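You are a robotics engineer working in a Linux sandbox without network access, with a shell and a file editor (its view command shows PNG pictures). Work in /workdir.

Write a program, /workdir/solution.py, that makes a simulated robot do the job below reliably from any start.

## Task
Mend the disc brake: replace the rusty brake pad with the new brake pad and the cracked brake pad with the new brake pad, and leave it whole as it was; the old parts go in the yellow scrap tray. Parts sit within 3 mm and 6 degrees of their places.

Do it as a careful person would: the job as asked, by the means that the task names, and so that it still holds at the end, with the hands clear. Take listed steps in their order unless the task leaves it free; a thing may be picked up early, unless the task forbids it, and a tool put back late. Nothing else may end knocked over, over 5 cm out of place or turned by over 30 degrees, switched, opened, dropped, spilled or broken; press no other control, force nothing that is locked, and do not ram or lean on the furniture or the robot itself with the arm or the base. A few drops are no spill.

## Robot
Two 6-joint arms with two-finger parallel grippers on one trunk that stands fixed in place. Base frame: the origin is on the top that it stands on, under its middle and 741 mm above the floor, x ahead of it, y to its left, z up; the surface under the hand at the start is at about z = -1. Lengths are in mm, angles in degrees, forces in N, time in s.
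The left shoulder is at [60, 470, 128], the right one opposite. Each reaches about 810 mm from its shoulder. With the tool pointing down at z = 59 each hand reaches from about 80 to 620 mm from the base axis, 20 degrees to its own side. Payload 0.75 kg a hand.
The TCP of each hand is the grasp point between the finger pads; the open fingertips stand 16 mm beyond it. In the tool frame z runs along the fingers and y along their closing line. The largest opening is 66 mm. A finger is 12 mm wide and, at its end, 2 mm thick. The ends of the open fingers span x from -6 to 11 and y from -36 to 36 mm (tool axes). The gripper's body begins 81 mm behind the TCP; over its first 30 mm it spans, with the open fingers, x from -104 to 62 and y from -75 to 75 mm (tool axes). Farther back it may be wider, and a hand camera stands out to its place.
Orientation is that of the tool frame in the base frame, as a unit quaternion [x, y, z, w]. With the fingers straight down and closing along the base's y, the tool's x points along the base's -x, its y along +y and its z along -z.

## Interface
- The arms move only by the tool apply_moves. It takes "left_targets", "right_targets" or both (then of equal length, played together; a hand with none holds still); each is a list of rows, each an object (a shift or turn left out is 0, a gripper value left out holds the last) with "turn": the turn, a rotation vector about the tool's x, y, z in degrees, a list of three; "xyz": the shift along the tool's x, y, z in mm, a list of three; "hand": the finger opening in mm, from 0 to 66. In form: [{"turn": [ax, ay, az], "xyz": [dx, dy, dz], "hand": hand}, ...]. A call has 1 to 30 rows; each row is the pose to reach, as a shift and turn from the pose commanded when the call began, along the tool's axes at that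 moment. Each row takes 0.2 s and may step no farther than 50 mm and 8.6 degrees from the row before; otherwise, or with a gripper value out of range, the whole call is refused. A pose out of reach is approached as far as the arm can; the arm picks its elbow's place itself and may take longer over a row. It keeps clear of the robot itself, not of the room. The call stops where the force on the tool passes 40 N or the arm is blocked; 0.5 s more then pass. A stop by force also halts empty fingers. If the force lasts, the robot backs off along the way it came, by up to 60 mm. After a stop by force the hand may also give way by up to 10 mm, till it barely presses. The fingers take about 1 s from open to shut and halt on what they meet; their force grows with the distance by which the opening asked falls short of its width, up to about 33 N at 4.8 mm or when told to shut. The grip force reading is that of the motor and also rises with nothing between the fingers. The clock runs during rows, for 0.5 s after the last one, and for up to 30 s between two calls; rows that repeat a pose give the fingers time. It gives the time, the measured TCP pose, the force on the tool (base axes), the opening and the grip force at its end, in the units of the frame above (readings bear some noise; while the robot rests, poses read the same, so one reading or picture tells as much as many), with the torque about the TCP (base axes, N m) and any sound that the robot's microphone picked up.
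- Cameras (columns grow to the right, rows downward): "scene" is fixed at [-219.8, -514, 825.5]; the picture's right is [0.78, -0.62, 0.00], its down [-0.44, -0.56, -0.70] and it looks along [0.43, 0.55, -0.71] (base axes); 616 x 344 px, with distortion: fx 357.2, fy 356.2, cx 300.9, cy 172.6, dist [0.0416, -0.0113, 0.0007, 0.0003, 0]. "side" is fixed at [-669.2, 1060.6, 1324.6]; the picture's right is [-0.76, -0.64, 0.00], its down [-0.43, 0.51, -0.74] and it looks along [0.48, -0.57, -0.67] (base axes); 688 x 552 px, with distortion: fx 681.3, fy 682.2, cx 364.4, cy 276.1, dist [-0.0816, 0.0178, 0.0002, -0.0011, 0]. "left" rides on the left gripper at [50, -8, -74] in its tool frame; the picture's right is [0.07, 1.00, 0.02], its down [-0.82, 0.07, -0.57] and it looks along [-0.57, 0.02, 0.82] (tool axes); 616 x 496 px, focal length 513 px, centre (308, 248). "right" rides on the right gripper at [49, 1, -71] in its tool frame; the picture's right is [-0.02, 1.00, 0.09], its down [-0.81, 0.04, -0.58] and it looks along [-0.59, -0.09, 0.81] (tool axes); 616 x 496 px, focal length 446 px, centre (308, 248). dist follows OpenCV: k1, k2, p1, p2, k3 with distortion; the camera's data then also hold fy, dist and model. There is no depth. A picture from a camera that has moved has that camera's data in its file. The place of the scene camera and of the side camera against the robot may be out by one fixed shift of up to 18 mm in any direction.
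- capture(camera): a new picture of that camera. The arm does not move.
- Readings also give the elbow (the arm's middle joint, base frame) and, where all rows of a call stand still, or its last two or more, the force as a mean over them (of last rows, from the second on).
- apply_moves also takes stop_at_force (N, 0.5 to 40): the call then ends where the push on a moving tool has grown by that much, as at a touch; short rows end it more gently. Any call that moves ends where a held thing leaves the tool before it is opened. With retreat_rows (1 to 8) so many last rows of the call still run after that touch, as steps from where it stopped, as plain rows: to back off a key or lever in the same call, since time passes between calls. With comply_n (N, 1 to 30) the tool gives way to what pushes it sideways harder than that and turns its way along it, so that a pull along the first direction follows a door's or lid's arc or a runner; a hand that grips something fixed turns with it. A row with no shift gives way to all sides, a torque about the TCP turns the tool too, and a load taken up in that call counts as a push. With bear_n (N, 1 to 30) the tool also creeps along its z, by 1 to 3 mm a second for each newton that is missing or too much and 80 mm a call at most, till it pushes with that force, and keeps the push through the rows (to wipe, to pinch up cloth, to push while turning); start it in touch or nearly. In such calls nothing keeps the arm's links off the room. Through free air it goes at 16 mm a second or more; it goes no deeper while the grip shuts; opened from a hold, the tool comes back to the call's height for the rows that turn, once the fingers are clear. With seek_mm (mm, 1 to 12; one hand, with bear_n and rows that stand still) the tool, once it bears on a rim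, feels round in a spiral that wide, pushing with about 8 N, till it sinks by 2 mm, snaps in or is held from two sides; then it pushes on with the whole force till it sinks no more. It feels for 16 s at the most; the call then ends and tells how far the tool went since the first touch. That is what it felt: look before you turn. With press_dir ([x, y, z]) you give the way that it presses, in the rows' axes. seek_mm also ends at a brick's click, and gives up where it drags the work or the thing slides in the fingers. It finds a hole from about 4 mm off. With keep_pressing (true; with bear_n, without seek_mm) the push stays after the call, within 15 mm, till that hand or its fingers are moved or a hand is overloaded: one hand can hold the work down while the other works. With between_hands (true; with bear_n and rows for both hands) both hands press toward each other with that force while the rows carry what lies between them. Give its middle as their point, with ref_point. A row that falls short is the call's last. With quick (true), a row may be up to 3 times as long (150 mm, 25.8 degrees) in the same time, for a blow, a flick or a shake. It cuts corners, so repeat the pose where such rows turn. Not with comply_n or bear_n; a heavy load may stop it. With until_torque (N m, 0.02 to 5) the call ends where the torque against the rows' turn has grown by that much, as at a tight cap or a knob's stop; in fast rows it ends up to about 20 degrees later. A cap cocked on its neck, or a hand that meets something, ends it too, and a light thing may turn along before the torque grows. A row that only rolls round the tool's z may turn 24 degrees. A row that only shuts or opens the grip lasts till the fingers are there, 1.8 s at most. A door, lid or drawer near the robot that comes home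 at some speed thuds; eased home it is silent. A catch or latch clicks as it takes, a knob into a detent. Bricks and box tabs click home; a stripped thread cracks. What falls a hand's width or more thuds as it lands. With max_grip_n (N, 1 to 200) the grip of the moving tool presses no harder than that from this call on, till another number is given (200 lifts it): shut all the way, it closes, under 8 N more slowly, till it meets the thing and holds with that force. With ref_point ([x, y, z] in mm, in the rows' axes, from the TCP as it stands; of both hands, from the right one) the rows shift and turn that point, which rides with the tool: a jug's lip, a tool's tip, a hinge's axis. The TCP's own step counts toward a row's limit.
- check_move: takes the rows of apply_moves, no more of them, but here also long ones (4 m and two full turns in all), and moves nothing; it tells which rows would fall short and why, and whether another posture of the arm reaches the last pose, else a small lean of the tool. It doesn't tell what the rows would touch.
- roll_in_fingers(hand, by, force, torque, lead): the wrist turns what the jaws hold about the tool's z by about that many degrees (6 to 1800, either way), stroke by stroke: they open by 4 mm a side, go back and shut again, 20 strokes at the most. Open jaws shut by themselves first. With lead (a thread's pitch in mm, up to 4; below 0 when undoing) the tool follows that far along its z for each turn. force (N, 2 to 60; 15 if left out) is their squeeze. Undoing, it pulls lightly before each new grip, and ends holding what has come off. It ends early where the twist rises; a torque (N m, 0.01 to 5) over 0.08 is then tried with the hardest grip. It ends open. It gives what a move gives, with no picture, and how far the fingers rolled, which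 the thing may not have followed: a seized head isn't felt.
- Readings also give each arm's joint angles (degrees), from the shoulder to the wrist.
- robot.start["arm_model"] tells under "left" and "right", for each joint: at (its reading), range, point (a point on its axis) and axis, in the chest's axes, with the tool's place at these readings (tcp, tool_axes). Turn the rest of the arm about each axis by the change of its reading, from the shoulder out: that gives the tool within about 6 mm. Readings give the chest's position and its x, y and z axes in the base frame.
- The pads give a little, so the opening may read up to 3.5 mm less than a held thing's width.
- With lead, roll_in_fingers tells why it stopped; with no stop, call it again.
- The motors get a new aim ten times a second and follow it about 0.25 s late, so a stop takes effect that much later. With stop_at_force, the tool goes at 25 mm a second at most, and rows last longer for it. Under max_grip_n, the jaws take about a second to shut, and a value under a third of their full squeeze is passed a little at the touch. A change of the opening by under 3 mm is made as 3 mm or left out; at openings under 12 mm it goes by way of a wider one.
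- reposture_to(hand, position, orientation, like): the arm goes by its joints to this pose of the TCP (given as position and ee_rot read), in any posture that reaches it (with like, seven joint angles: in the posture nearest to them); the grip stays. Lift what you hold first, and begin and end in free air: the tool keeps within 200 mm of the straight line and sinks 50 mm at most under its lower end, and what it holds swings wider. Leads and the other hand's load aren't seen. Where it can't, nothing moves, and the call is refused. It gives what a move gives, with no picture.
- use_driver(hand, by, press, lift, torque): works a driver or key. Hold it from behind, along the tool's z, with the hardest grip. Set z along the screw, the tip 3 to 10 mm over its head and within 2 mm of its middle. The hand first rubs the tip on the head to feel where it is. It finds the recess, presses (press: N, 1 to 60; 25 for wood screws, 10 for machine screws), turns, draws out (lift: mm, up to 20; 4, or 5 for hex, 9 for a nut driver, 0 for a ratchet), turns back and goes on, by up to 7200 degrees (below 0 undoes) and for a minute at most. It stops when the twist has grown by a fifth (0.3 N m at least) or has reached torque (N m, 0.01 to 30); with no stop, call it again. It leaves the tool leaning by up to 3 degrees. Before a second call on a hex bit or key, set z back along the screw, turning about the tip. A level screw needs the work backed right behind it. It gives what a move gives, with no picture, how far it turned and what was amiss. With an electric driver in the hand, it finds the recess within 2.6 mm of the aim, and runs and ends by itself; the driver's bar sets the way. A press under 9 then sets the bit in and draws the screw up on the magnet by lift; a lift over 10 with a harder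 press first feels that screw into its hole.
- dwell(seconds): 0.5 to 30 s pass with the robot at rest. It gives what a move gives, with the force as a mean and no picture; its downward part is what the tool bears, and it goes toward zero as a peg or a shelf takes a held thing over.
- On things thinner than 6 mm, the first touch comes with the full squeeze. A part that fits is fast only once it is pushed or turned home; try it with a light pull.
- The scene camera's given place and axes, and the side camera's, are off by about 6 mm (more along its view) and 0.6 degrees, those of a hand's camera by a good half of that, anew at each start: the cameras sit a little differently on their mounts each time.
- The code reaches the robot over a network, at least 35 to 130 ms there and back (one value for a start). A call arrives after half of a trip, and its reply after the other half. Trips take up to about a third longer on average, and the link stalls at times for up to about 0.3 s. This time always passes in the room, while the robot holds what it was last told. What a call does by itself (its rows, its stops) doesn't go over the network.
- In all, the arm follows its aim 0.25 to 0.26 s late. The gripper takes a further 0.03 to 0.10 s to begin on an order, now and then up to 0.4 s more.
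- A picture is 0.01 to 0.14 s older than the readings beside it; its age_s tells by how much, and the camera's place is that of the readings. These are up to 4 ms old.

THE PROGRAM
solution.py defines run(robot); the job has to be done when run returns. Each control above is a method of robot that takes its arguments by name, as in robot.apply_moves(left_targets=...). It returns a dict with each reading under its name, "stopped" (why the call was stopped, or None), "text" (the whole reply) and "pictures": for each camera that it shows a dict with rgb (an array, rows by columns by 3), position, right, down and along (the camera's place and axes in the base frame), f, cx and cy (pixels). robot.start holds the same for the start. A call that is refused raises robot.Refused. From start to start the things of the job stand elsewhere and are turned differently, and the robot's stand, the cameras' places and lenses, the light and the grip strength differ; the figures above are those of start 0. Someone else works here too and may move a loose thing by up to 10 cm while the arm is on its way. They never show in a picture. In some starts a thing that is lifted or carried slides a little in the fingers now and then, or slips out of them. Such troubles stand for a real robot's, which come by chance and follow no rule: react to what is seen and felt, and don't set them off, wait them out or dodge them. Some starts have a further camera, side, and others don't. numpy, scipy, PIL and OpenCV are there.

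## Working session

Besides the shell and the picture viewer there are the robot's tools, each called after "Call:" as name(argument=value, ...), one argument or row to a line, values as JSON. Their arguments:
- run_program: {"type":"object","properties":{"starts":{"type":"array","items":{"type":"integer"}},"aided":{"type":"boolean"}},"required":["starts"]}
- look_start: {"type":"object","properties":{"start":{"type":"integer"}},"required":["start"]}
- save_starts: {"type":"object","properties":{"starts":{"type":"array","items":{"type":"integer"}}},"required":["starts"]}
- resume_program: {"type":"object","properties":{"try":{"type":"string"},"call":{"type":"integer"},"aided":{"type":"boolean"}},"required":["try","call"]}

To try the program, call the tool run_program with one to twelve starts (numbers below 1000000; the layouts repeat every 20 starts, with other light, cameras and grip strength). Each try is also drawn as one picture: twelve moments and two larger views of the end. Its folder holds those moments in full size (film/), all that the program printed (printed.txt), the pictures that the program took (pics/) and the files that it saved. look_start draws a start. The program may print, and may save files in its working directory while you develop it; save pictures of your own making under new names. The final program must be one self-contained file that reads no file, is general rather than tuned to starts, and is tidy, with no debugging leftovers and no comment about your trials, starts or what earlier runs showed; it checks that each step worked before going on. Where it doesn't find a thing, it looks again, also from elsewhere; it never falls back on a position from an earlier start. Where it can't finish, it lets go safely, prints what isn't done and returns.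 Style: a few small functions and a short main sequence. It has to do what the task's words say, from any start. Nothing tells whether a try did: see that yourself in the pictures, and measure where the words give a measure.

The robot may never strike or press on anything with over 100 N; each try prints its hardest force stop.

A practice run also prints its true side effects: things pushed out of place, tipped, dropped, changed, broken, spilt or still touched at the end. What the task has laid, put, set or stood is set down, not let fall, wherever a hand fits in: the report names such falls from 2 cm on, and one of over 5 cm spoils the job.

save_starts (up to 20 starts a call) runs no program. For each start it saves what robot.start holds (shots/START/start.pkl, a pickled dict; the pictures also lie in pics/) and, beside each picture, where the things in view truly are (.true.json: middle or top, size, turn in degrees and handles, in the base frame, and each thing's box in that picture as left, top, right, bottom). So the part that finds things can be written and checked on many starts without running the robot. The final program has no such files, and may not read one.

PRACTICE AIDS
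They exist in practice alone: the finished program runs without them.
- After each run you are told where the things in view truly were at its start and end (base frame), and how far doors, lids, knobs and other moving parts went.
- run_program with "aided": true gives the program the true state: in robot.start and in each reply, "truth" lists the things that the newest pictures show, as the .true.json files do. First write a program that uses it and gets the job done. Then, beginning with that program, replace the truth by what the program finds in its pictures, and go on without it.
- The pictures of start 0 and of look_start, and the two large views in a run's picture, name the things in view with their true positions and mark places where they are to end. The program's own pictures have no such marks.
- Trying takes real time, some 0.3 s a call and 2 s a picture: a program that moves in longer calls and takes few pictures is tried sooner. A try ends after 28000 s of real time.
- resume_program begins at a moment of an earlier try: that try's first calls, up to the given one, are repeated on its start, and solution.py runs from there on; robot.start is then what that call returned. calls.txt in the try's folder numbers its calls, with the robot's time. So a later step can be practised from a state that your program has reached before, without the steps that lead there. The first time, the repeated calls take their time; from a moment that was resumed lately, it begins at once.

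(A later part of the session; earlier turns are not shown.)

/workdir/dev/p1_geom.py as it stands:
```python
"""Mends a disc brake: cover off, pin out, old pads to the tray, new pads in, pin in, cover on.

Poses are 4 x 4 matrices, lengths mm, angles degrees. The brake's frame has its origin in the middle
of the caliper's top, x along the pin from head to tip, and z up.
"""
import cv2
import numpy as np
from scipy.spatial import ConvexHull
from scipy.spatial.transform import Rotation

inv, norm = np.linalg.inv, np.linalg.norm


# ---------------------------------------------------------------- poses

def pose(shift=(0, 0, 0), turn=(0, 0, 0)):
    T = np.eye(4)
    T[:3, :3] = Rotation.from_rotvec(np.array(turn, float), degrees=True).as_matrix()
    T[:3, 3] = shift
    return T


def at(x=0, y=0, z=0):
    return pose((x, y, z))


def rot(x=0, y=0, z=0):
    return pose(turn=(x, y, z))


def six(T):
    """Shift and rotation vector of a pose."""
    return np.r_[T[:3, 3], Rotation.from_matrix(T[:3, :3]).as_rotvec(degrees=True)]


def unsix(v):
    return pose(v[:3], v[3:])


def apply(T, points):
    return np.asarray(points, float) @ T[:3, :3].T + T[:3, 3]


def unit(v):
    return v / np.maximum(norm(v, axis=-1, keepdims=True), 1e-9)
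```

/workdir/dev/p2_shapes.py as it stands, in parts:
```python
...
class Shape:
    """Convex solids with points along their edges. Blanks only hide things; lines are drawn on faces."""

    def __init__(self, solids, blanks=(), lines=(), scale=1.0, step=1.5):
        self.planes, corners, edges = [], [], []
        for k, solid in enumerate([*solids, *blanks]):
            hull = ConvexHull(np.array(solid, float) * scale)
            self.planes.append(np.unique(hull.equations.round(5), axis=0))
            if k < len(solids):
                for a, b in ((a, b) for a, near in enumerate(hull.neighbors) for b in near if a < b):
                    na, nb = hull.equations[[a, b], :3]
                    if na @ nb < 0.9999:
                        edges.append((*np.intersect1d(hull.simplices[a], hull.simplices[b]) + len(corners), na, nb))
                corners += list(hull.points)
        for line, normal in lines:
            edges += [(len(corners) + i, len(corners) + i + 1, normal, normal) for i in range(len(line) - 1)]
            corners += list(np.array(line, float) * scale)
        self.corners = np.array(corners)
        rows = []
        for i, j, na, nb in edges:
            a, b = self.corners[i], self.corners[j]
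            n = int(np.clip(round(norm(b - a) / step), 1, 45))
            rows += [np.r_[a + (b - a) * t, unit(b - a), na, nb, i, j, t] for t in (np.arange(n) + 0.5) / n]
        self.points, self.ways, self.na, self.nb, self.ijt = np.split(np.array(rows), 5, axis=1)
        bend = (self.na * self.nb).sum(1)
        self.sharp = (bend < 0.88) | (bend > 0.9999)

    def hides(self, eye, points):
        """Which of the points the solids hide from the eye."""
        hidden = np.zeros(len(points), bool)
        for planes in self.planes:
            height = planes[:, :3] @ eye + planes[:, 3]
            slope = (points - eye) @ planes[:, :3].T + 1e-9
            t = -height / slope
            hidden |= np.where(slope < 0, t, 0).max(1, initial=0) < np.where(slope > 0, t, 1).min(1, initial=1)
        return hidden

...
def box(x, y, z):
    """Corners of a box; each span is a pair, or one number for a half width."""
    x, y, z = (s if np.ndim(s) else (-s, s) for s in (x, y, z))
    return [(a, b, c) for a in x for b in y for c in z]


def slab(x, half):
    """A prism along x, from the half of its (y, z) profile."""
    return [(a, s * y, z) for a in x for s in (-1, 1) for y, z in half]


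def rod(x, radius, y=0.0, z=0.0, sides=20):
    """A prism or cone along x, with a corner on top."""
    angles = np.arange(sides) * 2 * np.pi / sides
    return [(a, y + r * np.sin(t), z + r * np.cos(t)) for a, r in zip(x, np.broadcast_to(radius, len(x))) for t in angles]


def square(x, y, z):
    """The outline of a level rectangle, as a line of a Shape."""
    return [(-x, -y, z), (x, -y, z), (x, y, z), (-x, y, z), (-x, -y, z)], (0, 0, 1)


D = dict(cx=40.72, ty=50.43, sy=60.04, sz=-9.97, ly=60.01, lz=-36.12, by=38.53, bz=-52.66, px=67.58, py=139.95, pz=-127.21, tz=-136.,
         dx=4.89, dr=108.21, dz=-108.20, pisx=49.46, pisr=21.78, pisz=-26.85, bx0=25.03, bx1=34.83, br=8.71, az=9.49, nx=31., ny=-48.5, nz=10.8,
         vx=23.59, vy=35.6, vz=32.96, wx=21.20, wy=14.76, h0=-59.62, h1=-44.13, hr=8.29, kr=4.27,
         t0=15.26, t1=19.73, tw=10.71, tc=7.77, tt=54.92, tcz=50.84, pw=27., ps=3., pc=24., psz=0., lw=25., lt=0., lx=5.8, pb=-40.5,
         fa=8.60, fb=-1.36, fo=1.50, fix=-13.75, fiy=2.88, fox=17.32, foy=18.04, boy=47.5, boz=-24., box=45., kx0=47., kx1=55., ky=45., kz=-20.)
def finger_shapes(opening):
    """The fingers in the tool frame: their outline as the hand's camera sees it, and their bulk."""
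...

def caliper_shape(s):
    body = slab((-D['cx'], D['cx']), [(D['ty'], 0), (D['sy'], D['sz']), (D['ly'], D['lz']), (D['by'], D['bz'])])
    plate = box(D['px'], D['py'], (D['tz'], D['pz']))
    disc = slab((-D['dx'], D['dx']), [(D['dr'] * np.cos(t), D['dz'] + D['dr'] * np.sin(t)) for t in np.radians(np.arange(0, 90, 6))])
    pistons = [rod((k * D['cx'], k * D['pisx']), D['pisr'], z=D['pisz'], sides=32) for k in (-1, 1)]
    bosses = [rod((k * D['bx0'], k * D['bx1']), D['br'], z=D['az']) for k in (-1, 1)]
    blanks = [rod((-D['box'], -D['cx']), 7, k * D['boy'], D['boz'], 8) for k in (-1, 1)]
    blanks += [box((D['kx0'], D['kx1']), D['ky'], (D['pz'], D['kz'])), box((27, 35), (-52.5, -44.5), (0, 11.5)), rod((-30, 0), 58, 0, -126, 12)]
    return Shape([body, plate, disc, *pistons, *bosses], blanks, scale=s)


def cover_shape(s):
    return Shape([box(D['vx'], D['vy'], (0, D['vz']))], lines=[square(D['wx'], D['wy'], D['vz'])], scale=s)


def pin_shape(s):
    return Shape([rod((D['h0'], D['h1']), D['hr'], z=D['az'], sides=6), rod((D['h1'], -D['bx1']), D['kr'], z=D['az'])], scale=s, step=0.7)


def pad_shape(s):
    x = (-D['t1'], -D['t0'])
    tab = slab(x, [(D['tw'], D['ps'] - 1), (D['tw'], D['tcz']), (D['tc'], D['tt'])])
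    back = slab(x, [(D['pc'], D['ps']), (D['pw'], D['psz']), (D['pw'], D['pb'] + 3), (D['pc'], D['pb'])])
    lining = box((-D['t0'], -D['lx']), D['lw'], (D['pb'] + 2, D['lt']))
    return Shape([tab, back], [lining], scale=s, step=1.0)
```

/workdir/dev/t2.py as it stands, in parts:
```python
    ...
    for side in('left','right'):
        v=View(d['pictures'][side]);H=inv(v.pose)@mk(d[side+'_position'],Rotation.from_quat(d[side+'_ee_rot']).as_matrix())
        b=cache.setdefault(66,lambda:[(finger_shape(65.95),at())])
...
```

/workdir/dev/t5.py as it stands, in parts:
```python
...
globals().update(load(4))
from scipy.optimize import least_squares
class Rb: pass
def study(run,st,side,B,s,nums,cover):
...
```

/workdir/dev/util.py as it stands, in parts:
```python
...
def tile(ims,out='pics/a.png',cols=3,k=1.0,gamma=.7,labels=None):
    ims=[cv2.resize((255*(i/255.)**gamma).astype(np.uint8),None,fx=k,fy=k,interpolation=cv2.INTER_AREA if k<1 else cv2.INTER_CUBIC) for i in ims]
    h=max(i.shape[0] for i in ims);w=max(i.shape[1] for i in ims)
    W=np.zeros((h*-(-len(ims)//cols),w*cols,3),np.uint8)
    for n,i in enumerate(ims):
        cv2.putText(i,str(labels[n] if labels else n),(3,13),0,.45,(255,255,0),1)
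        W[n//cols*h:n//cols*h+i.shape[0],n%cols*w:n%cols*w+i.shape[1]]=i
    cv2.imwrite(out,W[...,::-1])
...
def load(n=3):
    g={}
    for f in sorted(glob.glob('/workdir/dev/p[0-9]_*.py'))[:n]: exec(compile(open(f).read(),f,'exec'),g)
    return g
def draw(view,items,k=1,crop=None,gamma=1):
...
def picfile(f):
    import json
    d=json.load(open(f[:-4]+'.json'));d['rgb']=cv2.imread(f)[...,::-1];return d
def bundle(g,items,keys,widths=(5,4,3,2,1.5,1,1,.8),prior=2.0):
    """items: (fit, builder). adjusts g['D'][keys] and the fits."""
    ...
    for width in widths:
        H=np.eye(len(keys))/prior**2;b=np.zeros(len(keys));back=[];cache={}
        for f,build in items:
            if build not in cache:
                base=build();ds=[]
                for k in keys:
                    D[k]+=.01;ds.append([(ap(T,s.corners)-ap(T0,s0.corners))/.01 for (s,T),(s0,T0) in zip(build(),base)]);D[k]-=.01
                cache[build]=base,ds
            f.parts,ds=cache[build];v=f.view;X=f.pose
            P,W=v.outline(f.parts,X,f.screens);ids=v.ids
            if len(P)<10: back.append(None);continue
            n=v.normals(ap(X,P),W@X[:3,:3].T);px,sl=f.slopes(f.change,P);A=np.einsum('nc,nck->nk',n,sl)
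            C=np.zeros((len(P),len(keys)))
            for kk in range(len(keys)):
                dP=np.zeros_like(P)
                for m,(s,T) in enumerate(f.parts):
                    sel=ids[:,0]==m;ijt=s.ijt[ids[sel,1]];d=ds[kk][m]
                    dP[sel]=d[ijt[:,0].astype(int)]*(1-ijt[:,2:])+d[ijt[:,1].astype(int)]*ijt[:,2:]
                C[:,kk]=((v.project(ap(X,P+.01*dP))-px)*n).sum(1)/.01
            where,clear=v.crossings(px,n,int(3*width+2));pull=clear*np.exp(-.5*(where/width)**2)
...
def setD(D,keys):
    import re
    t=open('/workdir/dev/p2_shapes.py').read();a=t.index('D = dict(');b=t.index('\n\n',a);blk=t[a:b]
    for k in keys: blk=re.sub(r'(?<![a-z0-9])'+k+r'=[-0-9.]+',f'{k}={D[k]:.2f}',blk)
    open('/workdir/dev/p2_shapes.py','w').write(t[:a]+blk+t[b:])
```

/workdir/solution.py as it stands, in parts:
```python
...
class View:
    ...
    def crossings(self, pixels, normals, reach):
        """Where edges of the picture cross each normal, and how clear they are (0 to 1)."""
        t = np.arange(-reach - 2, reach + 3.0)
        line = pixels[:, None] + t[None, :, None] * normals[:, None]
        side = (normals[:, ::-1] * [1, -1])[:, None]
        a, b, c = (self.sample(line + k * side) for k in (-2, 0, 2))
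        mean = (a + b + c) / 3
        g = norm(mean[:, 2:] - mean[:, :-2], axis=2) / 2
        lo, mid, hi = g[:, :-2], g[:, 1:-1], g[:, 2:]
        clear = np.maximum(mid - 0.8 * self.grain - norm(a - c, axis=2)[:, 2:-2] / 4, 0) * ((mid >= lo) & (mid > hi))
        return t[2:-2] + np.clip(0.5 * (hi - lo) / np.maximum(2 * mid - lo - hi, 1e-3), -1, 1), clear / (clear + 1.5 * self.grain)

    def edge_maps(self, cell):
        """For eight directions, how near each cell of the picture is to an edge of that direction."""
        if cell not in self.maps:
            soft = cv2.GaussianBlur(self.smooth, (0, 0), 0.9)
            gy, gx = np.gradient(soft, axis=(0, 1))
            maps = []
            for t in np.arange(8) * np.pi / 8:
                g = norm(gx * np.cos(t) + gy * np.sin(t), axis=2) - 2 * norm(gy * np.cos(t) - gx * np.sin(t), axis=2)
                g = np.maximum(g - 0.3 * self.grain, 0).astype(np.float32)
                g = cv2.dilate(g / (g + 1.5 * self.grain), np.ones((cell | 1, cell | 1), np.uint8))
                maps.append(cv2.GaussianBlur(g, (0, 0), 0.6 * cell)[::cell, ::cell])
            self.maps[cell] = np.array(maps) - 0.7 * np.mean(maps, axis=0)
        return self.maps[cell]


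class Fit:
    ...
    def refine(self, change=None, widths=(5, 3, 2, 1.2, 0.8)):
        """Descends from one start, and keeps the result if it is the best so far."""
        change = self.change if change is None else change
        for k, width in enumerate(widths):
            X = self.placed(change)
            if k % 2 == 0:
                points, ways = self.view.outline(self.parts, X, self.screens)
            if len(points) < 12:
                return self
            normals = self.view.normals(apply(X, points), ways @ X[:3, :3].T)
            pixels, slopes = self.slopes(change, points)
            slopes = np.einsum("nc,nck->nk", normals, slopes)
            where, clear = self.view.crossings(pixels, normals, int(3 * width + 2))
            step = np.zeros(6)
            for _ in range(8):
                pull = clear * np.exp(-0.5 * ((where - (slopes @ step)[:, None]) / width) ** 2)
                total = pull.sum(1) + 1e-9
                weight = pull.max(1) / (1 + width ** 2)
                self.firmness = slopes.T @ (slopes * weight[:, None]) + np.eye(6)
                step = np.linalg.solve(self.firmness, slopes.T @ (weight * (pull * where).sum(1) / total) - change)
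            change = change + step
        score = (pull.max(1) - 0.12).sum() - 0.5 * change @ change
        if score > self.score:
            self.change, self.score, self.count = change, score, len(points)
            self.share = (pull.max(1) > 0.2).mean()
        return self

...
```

View /workdir/pics/a.png

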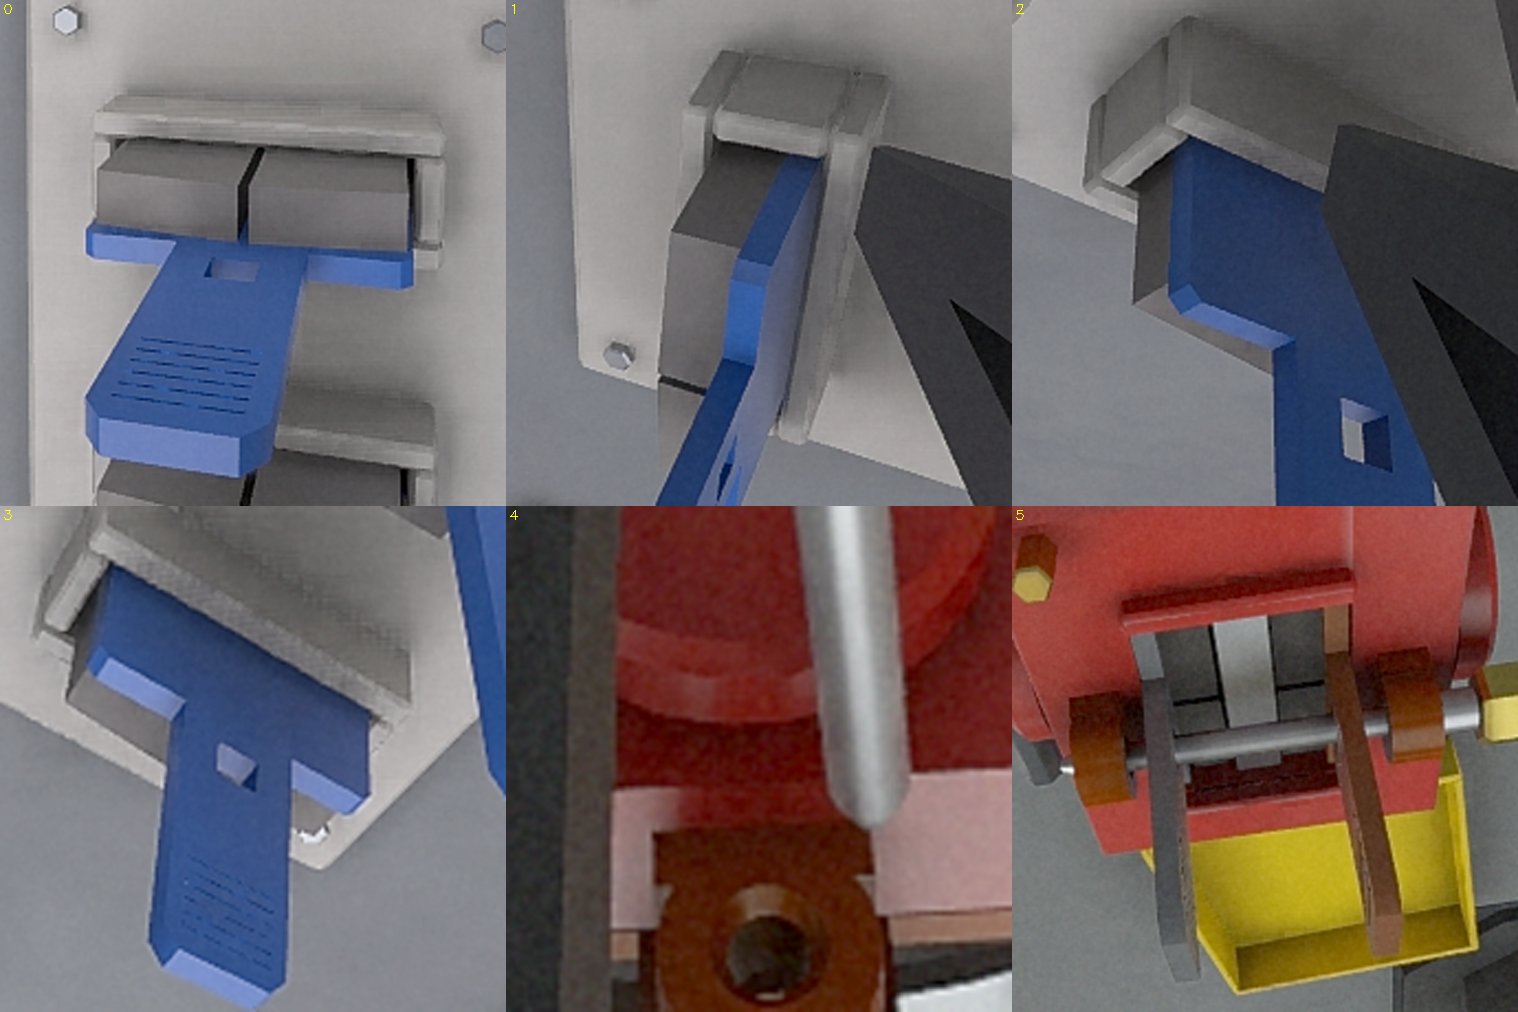

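```bash
cd /workdir && mkdir -p old && cp dev/p*.py dev/util.py old/ && python3 - <<'E'
import re
t=open('dev/p1_geom.py').read()
t=t.replace("Rotation.from_rotvec(np.array(turn, float), degrees=True).as_matrix()","cv2.Rodrigues(np.radians(np.array(turn, float)))[0]")
t=t.replace("from scipy.spatial import ConvexHull","from scipy.optimize import least_squares\nfrom scipy.spatial import ConvexHull")
t=t.rstrip()+'''


def middle(T):
    return T[:3, 3]


def bearing(v):
    return np.degrees(np.arctan2(v[1], v[0]))


def gap(A, B):
    """The distance and the angle between two poses."""
    step = six(inv(A) @ B)
    return norm(step[:3]), norm(step[3:])


'''
open('dev/p1_geom.py','w').write(t)

t=open('dev/p2_shapes.py').read()
t=t.replace("pw=27., ps=3., pc=24., psz=0., lw=25., lt=0., lx=5.8, pb=-40.5,","pw=27., ps=-2., pc=25., psz=-4., lw=26., lt=-3., lx=5.8, pb=-40.5, pbz=-38.5, lb=-39.5, lg=.8, hw=4., hz=9.5,\n         ox=20.5, oy=27.5, rx=19., r0=28.5, r1=32., rz=4., sr=3., s1=34., s2=38.7, tr=1.2, ix=21.2, iy=33.2, iz=30.6, nw=4.5, nh=14.,")
a=t.index('def caliper_shape')
t=t[:a]+'''def caliper_shape(s):
    body = slab((-D['cx'], D['cx']), [(D['ty'], 0), (D['sy'], D['sz']), (D['ly'], D['lz']), (D['by'], D['bz'])])
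    plate = box(D['px'], D['py'], (D['tz'], D['pz']))
    disc = slab((-D['dx'], D['dx']), [(D['dr'] * np.cos(t), D['dz'] + D['dr'] * np.sin(t)) for t in np.radians(np.arange(0, 90, 6))])
    pistons = [rod((k * D['cx'], k * D['pisx']), D['pisr'], z=D['pisz'], sides=32) for k in (-1, 1)]
    bosses = [rod((k * D['bx0'], k * D['bx1']), D['br'], z=D['az']) for k in (-1, 1)]
    blanks = [rod((-D['box'], -D['cx']), 7, k * D['boy'], D['boz'], 8) for k in (-1, 1)]
    blanks += [box(D['rx'], (k * D['r0'], k * D['r1']), (0, D['rz'])) for k in (-1, 1)]
    blanks += [box((D['kx0'], D['kx1']), D['ky'], (D['pz'], D['kz'])), box((27, 35), (-52.5, -44.5), (0, 11.5)), rod((-30, 0), 58, 0, -126, 12)]
    return Shape([body, plate, disc, *pistons, *bosses], blanks, [([(k * D['ox'], -D['oy'], 0), (k * D['ox'], D['oy'], 0)], (0, 0, 1)) for k in (-1, 1)], s)


def cover_shape(s):
    return Shape([box(D['vx'], D['vy'], (0, D['vz']))], lines=[square(D['wx'], D['wy'], D['vz'])], scale=s)


def pin_shape(s):
    return Shape([rod((D['h0'], D['h1']), D['hr'], z=D['az'], sides=6), rod((D['h1'], -D['bx1']), D['kr'], z=D['az']),
                  rod((-D['bx1'], D['s1'], D['s2']), (D['sr'], D['sr'], D['tr']), z=D['az'])], scale=s, step=0.7)


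def pad_shape(s):
    x = (-D['t1'], -D['t0'])
    tab = slab(x, [(D['tw'], D['ps'] - 1), (D['tw'], D['tcz']), (D['tc'], D['tt'])])
    back = slab((x[0] - 0.01, x[1] + 0.01), [(D['pc'], D['ps']), (D['pw'], D['psz']), (D['pw'], D['pbz']), (D['pc'], D['pb'])])
    lining = box((-D['t0'], -D['lx']), D['lw'], (D['lb'], D['lt']))
    hole = [([(a, y * D['hw'], D['hz'] + z * D['hw']) for y, z, _ in square(1, 1, 0)[0]], (k, 0, 0)) for a, k in zip(x, (-1, 1))]
    return Shape([tab, back, lining], lines=hole, scale=s, step=1.0)


'''
t=t.replace('''        self.points, self.ways, self.na, self.nb, self.ijt = np.split(np.array(rows), 5, axis=1)
''','''        rows = np.array(rows)
        within = sum((rows[:, :3] @ planes[:, :3].T + planes[:, 3] < 0.05).all(1) & (abs(rows[:, :3] @ planes[:, :3].T + planes[:, 3]) < 0.05).any(1) for planes in self.planes)
        self.points, self.ways, self.na, self.nb, self.ijt = np.split(rows[(within < 2) | np.full(len(rows), seams)], 5, axis=1)
''').replace("scale=1.0, step=1.5):","scale=1.0, step=1.5, seams=True):").replace("lines=hole, scale=s, step=1.0)","lines=hole, scale=s, step=1.0, seams=False)")
t=t.replace(" & (abs(rows[:, :3] @ planes[:, :3].T + planes[:, 3]) < 0.05).any(1) for planes"," for planes").replace("(x[0] - 0.01, x[1] + 0.01)","x")
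open('dev/p2_shapes.py','w').write(t)
E
cat > dev/p3_vision.py <<'E'
# ---------------------------------------------------------------- fitting shapes to pictures

class View:
    """A picture, free of distortion, with its camera's pose and the screens [(shape, pose)] that stand in it."""

    def __init__(self, picture):
        self.f, self.centre = picture["f"], np.array([picture["cx"] - 0.5, picture["cy"] - 0.5])
        self.rgb = np.ascontiguousarray(picture["rgb"], np.uint8)
        if "dist" in picture:
            lens = np.array([[self.f, 0, self.centre[0]], [0, self.f, self.centre[1]], [0, 0, 1]])
            given = lens * [1, picture.get("fy", self.f) / self.f, 1]
            self.rgb = cv2.undistort(self.rgb, given, np.array(picture["dist"], float), None, lens)
        self.pose, self.screens = at(*picture["position"]), []
        self.pose[:3, :3] = Rotation.from_matrix(np.c_[picture["right"], picture["down"], picture["along"]]).as_matrix()
        self.size = np.array(self.rgb.shape[1::-1])
        self.smooth = np.sqrt(cv2.GaussianBlur(self.rgb.astype(np.float32), (0, 0), 0.8) + 8) * 16
        self.grain = 0.5 + float(np.median(norm(self.smooth[:, 2:] - self.smooth[:, :-2], axis=2))) / 2
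        self.maps = {}

    def project(self, points):
        points = (points - middle(self.pose)) @ self.pose[:3, :3]
        return points[..., :2] / np.maximum(points[..., 2:], 1) * self.f + self.centre

    def cast(self, pixels, height):
        """Where the rays through pixels come down to a height."""
        rays = np.c_[(np.reshape(pixels, (-1, 2)) - self.centre) / self.f, np.ones(np.size(pixels) // 2)] @ self.pose[:3, :3].T
        return middle(self.pose) + rays * (height - self.pose[2, 3]) / np.minimum(rays[:, 2:], -0.05)

    def sample(self, pixels):
        return cv2.remap(self.smooth, pixels.astype(np.float32), None, cv2.INTER_LINEAR, borderMode=cv2.BORDER_REPLICATE)

    def outline(self, parts, X, screens=(), margin=-4):
        """The visible edge points of parts [(shape, pose)] of a body at X, and their directions, in its frame."""
        found, eye = [], middle(self.pose)
        for k, (shape, T) in enumerate(parts):
            i = shape.outline(apply(inv(X @ T), eye))
            points = apply(X @ T, shape.points[i])
            pixels = self.project(points)
            keep = (pixels > -margin).all(1) & (pixels < self.size - 1 + margin).all(1)
            points += 0.6 * unit(eye - points)
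            for other, Y in [(s, X @ U) for n, (s, U) in enumerate(parts) if n != k] + [*screens, *self.screens]:
                keep[keep] = ~other.hides(apply(inv(Y), eye), apply(inv(Y), points[keep]))
            found.append(np.c_[apply(T, shape.points[i[keep]]), shape.ways[i[keep]] @ T[:3, :3].T])
            found[-1] = np.c_[found[-1], np.full(keep.sum(), k), i[keep]] #D
        found = np.vstack(found)
        self.ids = found[:, 6:].astype(int) #D
        return found[:, :3], found[:, 3:6]

    def normals(self, X, points, ways):
        along = unit(self.project(apply(X, points + 0.2 * ways)) - self.project(apply(X, points)))
        return along[:, ::-1] * [1, -1]

    def crossings(self, pixels, normals, reach):
        """Where edges of the picture cross each normal, and how clear they are (0 to 1)."""
        t = np.arange(-reach - 2, reach + 3.0)
        line = pixels[:, None] + t[None, :, None] * normals[:, None]
        side = (normals[:, ::-1] * [1, -1])[:, None]
        a, b, c = (self.sample(line + k * side) for k in (-2, 0, 2))
        mean = (a + b + c) / 3
        g = norm(mean[:, 2:] - mean[:, :-2], axis=2) / 2
        lo, mid, hi = g[:, :-2], g[:, 1:-1], g[:, 2:]
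        clear = np.maximum(mid - 0.8 * self.grain - norm(a - c, axis=2)[:, 2:-2] / 4, 0) * ((mid >= lo) & (mid > hi))
        return t[2:-2] + np.clip(0.5 * (hi - lo) / np.maximum(2 * mid - lo - hi, 1e-3), -1, 1), clear / (clear + 1.5 * self.grain)

    def edge_maps(self, cell):
        """For eight directions, how near each cell of the picture is to an edge of that direction."""
        if cell not in self.maps:
            soft = cv2.GaussianBlur(self.smooth, (0, 0), 0.9)
            gy, gx = np.gradient(soft, axis=(0, 1))
            maps = []
            for t in np.arange(8) * np.pi / 8:
                g = norm(gx * np.cos(t) + gy * np.sin(t), axis=2) - 2 * norm(gy * np.cos(t) - gx * np.sin(t), axis=2)
                g = np.maximum(g - 0.3 * self.grain, 0).astype(np.float32)
                g = cv2.dilate(g / (g + 1.5 * self.grain), np.ones((cell | 1, cell | 1), np.uint8))
                maps.append(cv2.GaussianBlur(g, (0, 0), 0.6 * cell)[::cell, ::cell])
            self.maps[cell] = np.array(maps) - 0.7 * np.mean(maps, axis=0)
        return self.maps[cell]


class Fit:
    """The pose of a body, drawn from a guess onto the edges in some views.

    spread is the guess's uncertainty along and about the axes of pivot, by default the base's at the body's middle.
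    """

    def __init__(self, views, parts, guess, spread, pivot=None, screens=()):
        self.views, self.parts, self.screens = views, parts, screens
        self.pivot = at(*apply(guess @ parts[0][1], parts[0][0].corners.mean(0))) if pivot is None else pivot
        self.body, self.spread = inv(self.pivot) @ guess, np.array(spread, float)
        self.change, self.score, self.share, self.count = np.zeros(6), -1e9, 0.0, 0

    def placed(self, change):
        return self.pivot @ unsix(change * self.spread) @ self.body

    @property
    def pose(self):
        return self.placed(self.change)

    def slopes(self, view, change, points):
        pixels = view.project(apply(self.placed(change), points))
        moved = [view.project(apply(self.placed(change + 0.01 * e), points)) for e in np.eye(6)]
        return pixels, (np.stack(moved, axis=2) - pixels[..., None]) / 0.01

    def refine(self, change=None, widths=(5, 3, 2, 1.2, 0.8)):
        """Descends from one start, and keeps the result if it is the best so far."""
        change = self.change if change is None else change
        for k, width in enumerate(widths):
            X, rows = self.placed(change), []
            if k % 2 == 0:
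                outlines = [view.outline(self.parts, X, self.screens) for view in self.views]
            for view, (points, ways) in zip(self.views, outlines):
                if len(points) > 11:
                    normals, (pixels, slopes) = view.normals(X, points, ways), self.slopes(view, change, points)
                    rows.append((np.einsum("nc,nck->nk", normals, slopes), *view.crossings(pixels, normals, int(3 * width + 2))))
            if not rows:
                return self
            (slopes, where, clear), step = map(np.vstack, zip(*rows)), np.zeros(6)
            for _ in range(8):
                pull = clear * np.exp(-0.5 * ((where - (slopes @ step)[:, None]) / width) ** 2)
                weight = pull.max(1) / (1 + width ** 2)
                misses = (pull * where).sum(1) / (pull.sum(1) + 1e-9)
                step = np.linalg.solve(slopes.T @ (slopes * weight[:, None]) + np.eye(6), slopes.T @ (weight * misses) - change)
            change = change + step
        score = (pull.max(1) - 0.12).sum() - 0.5 * change @ change
        if score > self.score:
            self.change, self.score, self.count, self.share = change, score, len(pull), (pull.max(1) > 0.2).mean()
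        return self

    def slide(self, change, cell):
        """Slides one outline over the first view; gives the two best matches as (match, fit, change)."""
        view, X = self.views[0], self.placed(change)
        points, ways = view.outline(self.parts, X, self.screens, margin=20)
        if len(points) < 12:
            return
        every = len(points) // 250 + 1
        points, ways, maps = points[::every], ways[::every], view.edge_maps(cell)
        pixels, slopes = self.slopes(view, change, points)
        slope, turns = slopes.mean(0), np.round(bearing(view.normals(X, points, ways).T) / 22.5).astype(int) % 8
        r = int(np.clip(2.5 * norm(slope, axis=1).max(), 6, 150) / cell)
        padded = np.pad(maps, ((0, 0), (2 * r + 1, 2 * r + 1), (2 * r + 1, 2 * r + 1)))
        cells = np.round((pixels - slope @ change) / cell).astype(int)
        cells = np.clip(cells, -r - 1, np.array(maps.shape[:0:-1]) + r) + r + 1
        match = every * sum(padded[t, v:v + 2 * r + 1, u:u + 2 * r + 1] for t, (u, v) in zip(turns, cells))
        for _ in range(2):
            (v, u), best = np.unravel_index(match.argmax(), match.shape), change
            for _ in range(2):
                now = view.project(apply(self.placed(best), points)).mean(0) - pixels.mean(0)
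                best = best + np.linalg.pinv(slope, 0.02) @ (np.array([u - r, v - r]) * cell - slope @ change - now)
            yield match[v, u] - 0.5 * best @ best, self, best
            match[max(v - 3, 0):v + 4, max(u - 3, 0):u + 5] = -1e9


def best_fit(views, parts, guesses, spread, pivot=None, screens=(), tries=8, starts=4, cell=3):
    """Searches round each guess, and refines the best matches."""
    fits = [Fit(views, parts, guess, spread, pivot, screens) for guess in guesses]
    changes = [np.zeros(6), *np.random.default_rng(0).normal(size=(tries - 1, 6)) * 0.9]
    matches = [match for fit in fits for change in changes for match in fit.slide(change, cell)]
    for _, fit, change in sorted(matches, key=lambda m: -m[0])[:starts]:
        fit.refine(change, (7, 5, 3, 2, 1.2, 0.8))
    return max(fits, key=lambda fit: fit.score).refine()


E
cat > dev/p4_arm.py <<'E'
# ---------------------------------------------------------------- the arms

DOWN, UP = rot(y=180), np.array([0, 0, 1.0])
OPEN = 66.0
UPPER_ARM, FOREARM, HAND = (59.55, 300.0), 300.0, 199.8
JOINT_RANGE = np.array([(-170, 170), (-98, 66), (24, 172), (-170, 170), (12, 122), (-170, 170)])
STIFFNESS = np.array([1.3, 4.2, 3.9, 1.2, 1.3, 0.3])  # N m per degree
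STICK = np.array([0.05, 0.05, 0.07, 0.12, 0.1, 0.25])  # smaller errors of a joint are left alone


class Trouble(Exception):
    """A step did not work out."""


def aim(x, y, z, heading, tilt):
    """A pose of the tool whose fingers point down, tilted toward a heading, with the camera behind them."""
    return at(x, y, z) @ rot(z=heading) @ rot(y=-tilt) @ DOWN


class Arm:
    """Moves one soft arm. Joint angles are as read; offsets and trim turn them into true poses of the tool."""

    def __init__(self, robot, side):
        self.robot, self.side = robot, side
        self.shoulder = np.add(robot.start["arm_model"][side]["point"][1], np.round(robot.start["chest position"]))
        self.offsets, self.trim = np.zeros(6), at()
        self.lag = np.outer((-1, 1), (0.3, 0.6, 0.5, 0.2, 0.25, 0.3))  # the command's lead, going back and forth
        self.command = self.read(robot.start)

    def read(self, reply):
        T = at(*reply[self.side + "_position"])
        T[:3, :3] = Rotation.from_quat(reply[self.side + "_ee_rot"]).as_matrix()
        self.q, self.opening = self.inverse(T), reply[self.side + "_grip_width"]
        self.force = np.array(reply[self.side + "_force"])
        return T

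    def forward(self, q):
        return (at(*self.shoulder) @ rot(z=q[0]) @ rot(y=q[1]) @ pose((UPPER_ARM[0], 0, UPPER_ARM[1]), (0, q[2], 0))
                @ pose((0, 0, FOREARM), (0, 0, q[3])) @ rot(y=q[4]) @ pose((0, 0, HAND), (0, 0, q[5])))

    def inverse(self, T):
        x, y, z = apply(T, (0, 0, -HAND)) - self.shoulder
        a, b, crook = norm(UPPER_ARM), FOREARM, np.arctan2(*UPPER_ARM)
        d = np.clip(norm((x, y, z)), 10, a + b - 1e-6)
        lift = np.arctan2(np.hypot(x, y), z) - np.arccos((d * d + a * a - b * b) / (2 * a * d)) - crook
        q = np.degrees([np.arctan2(y, x), lift, np.arccos((d * d - a * a - b * b) / (2 * a * b)) + crook])
        R = inv(rot(z=q[0]) @ rot(y=q[1] + q[2])) @ T
        wrist = np.arctan2([R[1, 2], np.hypot(R[0, 2], R[1, 2]), R[2, 1]], [R[0, 2], R[2, 2], -R[2, 0]])
        return np.r_[q, np.degrees(wrist)]

    def tool(self, q):
        return self.forward(q + self.offsets) @ self.trim

    def joints(self, T):
        return self.inverse(T @ inv(self.trim)) - self.offsets

    @property
    def pose(self):
        return self.tool(self.q)

    def room(self, *poses):
        """The least that any joint has left to its limit at these poses."""
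        q = np.array([self.joints(T) for T in poses])
        return min((q - JOINT_RANGE[:, 0]).min(), (JOINT_RANGE[:, 1] - q).min())

    def wind_up(self, q, force):
        """How far the joints' commands must lead for the tool to push with this force."""
        levers = np.array([middle(self.tool(q + 0.1 * e) - self.tool(q)) for e in np.eye(6)]) / np.radians(0.1) / 1000
        return levers @ force / STIFFNESS

    def send(self, path, hand=None):
        """Commands a path of joint angles; False if the robot stopped early."""
        poses = [self.command]
        for q in path:
            last, step = poses[-1], six(inv(poses[-1]) @ self.forward(q))
            n = int(max(norm(step[:3]) / 45, norm(step[3:]) / 8)) + 1
            poses += [last @ unsix(step * k / n) for k in range(1, n + 1)]
        for first in range(1, len(poses), 20):
            chunk = poses[first:first + 20]
            steps = [six(inv(self.command) @ T).tolist() for T in chunk]
            rows = [{"xyz": s[:3], "turn": s[3:], **({} if hand is None else {"hand": float(hand)})} for s in steps]
            reply = self.robot.apply_moves(**{self.side + "_targets": rows})
            reached = self.read(reply)
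            self.command = reached if reply["stopped"] else chunk[-1]
            if reply["stopped"]:
                return False
        return True

    def path(self, goal, pace, via=()):
        """Joint angles that take the tool along straight lines to a pose, pace mm a row."""
        turn = self.joints(goal) - self.q
        points = np.array([middle(self.pose), *via, middle(goal)])
        marks = np.cumsum(np.r_[0, norm(np.diff(points, axis=0), axis=1)])
        n = int(max(marks[-1] / pace, abs(turn).max() / 7)) + 1
        for t in np.arange(1, n + 1) / n:
            point, q = [np.interp(t * marks[-1], marks, c) for c in points.T], self.q + turn * t
            for _ in range(4 * (t < 1)):
                T = self.tool(q)
                now = self.joints(at(*(point - middle(T))) @ T)
                q = np.clip(q + (now - q + 180) % 360 - 180, *(JOINT_RANGE + (-3, 3)).T)
            yield q

    def glide(self, goal, pace=30.0, via=(), force=None, hand=None, urge=0.0):
        """Goes to a pose with each joint's command led against its friction, and pushing if a force is given."""
        if self.room(goal) < -3:
            raise Trouble(f"the {self.side} arm does not reach {middle(goal).round()}")
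        path, way, commands = [self.q, *self.path(goal, pace, via)], np.zeros(6), []
        for before, q in zip(path, path[1:]):
            way = np.clip(way + (q - before) / STICK, -1, 1)
            lead = self.lag.mean(0) + way ** 3 * (np.ptp(self.lag, axis=0) / 2 + urge)
            commands.append(q + lead + (0 if force is None else self.wind_up(q, force)))
        went = self.send(commands, hand)
        if went and force is None:
            for j in np.flatnonzero((abs(way) == 1) & ((len(commands) > 1) | (way * (self.q - path[0]) > 0.1))):
                miss = np.clip((commands[-1] - self.q)[j] - self.lag[int(way[j] > 0), j], -0.6, 0.6)
                self.lag[:, j] += miss * np.array((0.2, 0.45) if way[j] > 0 else (0.45, 0.2))
            self.lag = np.sort(self.lag, axis=0)
        return went

    def go(self, goal, within=0.7, pace=30.0, via=(), hand=None, point=(0, 0, 0), loose=(0, 0, 0)):
        """Goes to a pose through free air, and corrects until a point of the tool is there.

        An error along the direction loose counts less.
        """
        urge, loose = np.zeros(6), np.array(loose)
        for k in range(12):
            before = self.joints(goal) - self.q
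            if not self.glide(goal, pace, () if k else via, hand=hand, urge=urge):
                raise Trouble(f"the {self.side} arm was stopped")
            stuck = (abs(before) > STICK) & ((self.joints(goal) - self.q) * np.sign(before) > 0.6 * abs(before))
            urge = np.where(stuck, np.minimum(urge + 0.07, 0.4), 0)
            off = apply(self.pose, point) - apply(goal, point)
            if max(norm(off - 0.6 * loose * (off @ loose)), 0.9 * gap(goal, self.pose)[1]) < within * (1 + 0.06 * k):
                break

    def travel(self, goal, height=0.0, within=6.0, hand=None):
        """Goes to a pose by rising, crossing at no less than a height, and sinking."""
        height = max(height, self.pose[2, 3], goal[2, 3])
        self.go(goal, within, 35, [(*T[:2, 3], height) for T in (self.pose, goal)], hand)

    def rest(self, hand=None, rows=1):
        """Stays where it is, with no strain on the joints."""
        self.send([self.q + self.lag.mean(0)] * rows, hand)

    def fingers(self, opening):
        self.rest(opening, 5)

    def shove(self, way, length, most, step=5.0, start=None):
        """Goes along a line against what resists it, with no more force than most; returns how far it got."""
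        start = self.pose if start is None else start
        reach = done = middle(self.pose - start) @ way
        stalls = 0
        while done < length - 1 and stalls < 2:
            give = middle(self.tool(self.q + self.wind_up(self.q, way)) - self.pose) @ way
            ahead = min(done + step, length)
            reach = min(max(reach, done) + step, ahead + most * give)
            force = max(reach - ahead, 0) / give
            self.glide(at(*way * ahead) @ start, step / 2 + 0.1, force=way * force)
            gain = middle(self.pose - start) @ way - done
            done += gain
            stalls += force > most - 0.01 and gain < 0.5
            print('   shove', self.robot.n, round(force, 1), round(done, 1), middle(self.pose - start) - way * done, six(self.pose @ inv(start))[3:], self.force, self.opening) #D
        self.rest()
        return done


E
python3 - <<'E'
t=open('/workdir/dev/util.py').read()
t=t.replace("f.parts,ds=cache[build];v=f.view;X=f.pose","f.parts,ds=cache[build];v=f.views[0];X=f.pose").replace("n=v.normals(ap(X,P),W@X[:3,:3].T);px,sl=f.slopes(f.change,P)","n=v.normals(X,P,W);px,sl=f.slopes(v,f.change,P)")
open('/workdir/dev/util.py','w').write(t)
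E
cat > dev/t6.py <<'E'
import sys,time;sys.path.insert(0,'dev')
from util import *
G=load(4);globals().update(G)
s=.971
st=pickle.load(open('shots/19/start.pkl','rb'))
class Rb: start=st
A=Arm(Rb,'right');v=View(st['pictures']['right']);H=inv(v.pose)@A.pose
mount=inv(v.pose)@best_fit([v],[(finger_shapes(A.opening)[0],at())],[A.pose],[2,2,4,.25,.25,.25],v.pose).pose
A.offsets=np.array([-1.1,-0.34,-0.04,2.86,0.53,1.15])
pocket=Shape([box((-24,-1),31,(-41,-22))],step=100)
build=lambda:[(pad_shape(s),at())]
items=[]
for n,x,w in((40,333,66),(42,277,66),(45,277,66),(47,277,20),(47,333,20)):
    v=View(picfile(f'runs/002_start19/pics/{n:03d}_right.png'));T=A.tool(A.inverse(v.pose@H));v.pose=T@inv(mount);v.screens=[(finger_shapes(w)[1],T)]
    X=at(x+12.4,-258,38.5)
    f=best_fit([v],build(),[X],[2,2,2,1,1,1],screens=[(pocket,X)]);print(n,f.share,f.count,f.change*f.spread)
    if f.count>30:items.append((f,build))
bundle(G,items,'pw ps pc psz lw lt lx hw hz'.split())
setD(D,'pw ps pc psz lw lt lx hw hz'.split())
ims=[]
for f,_ in items:
    v=f.views[0];c=np.clip(v.project(middle(f.pose)),130,v.size-130);print(f.share,f.change*f.spread)
    ims.append(draw(v,[(f.parts,f.pose,f.screens)],2,(*(c-130),*(c+130))))
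tile(ims,cols=3)
E
python3 dev/t6.py
```

```text
40 0.74364896073903 433 [-1.48  0.65  0.34  0.17 -0.46 -2.01]
42 0.0 0 [0. 0. 0. 0. 0. 0.]
45 0.7272727272727273 44 [-0.54  0.81  0.7  -0.64 -0.82 -0.07]
47 0.6208791208791209 182 [ 2.45  6.13 -0.19 -0.87 -0.84 -1.97]
47 0.7701421800947867 422 [ 0.03  0.22  0.54  0.24 -1.27 -0.2 ]
pw=27.19(±0.14), ps=-0.68(±0.54), pc=26.69(±0.18), psz=-4.28(±1.37), lw=26.26(±0.13), lt=-4.56(±0.64), lx=5.70(±0.10), hw=3.90(±0.10), hz=9.11(±0.47)
0.8243559718969555 [-1.42  0.68  0.88  0.32 -0.2  -0.49]
0.7045454545454546 [-0.2   1.84  1.4  -0.65 -0.84  0.11]
0.6242774566473989 [ 2.08  5.64 -0.85 -1.3  -0.49 -2.09]
0.8765432098765432 [ 0.24  0.36 -1.   -0.45 -0.09 -0.49]
```

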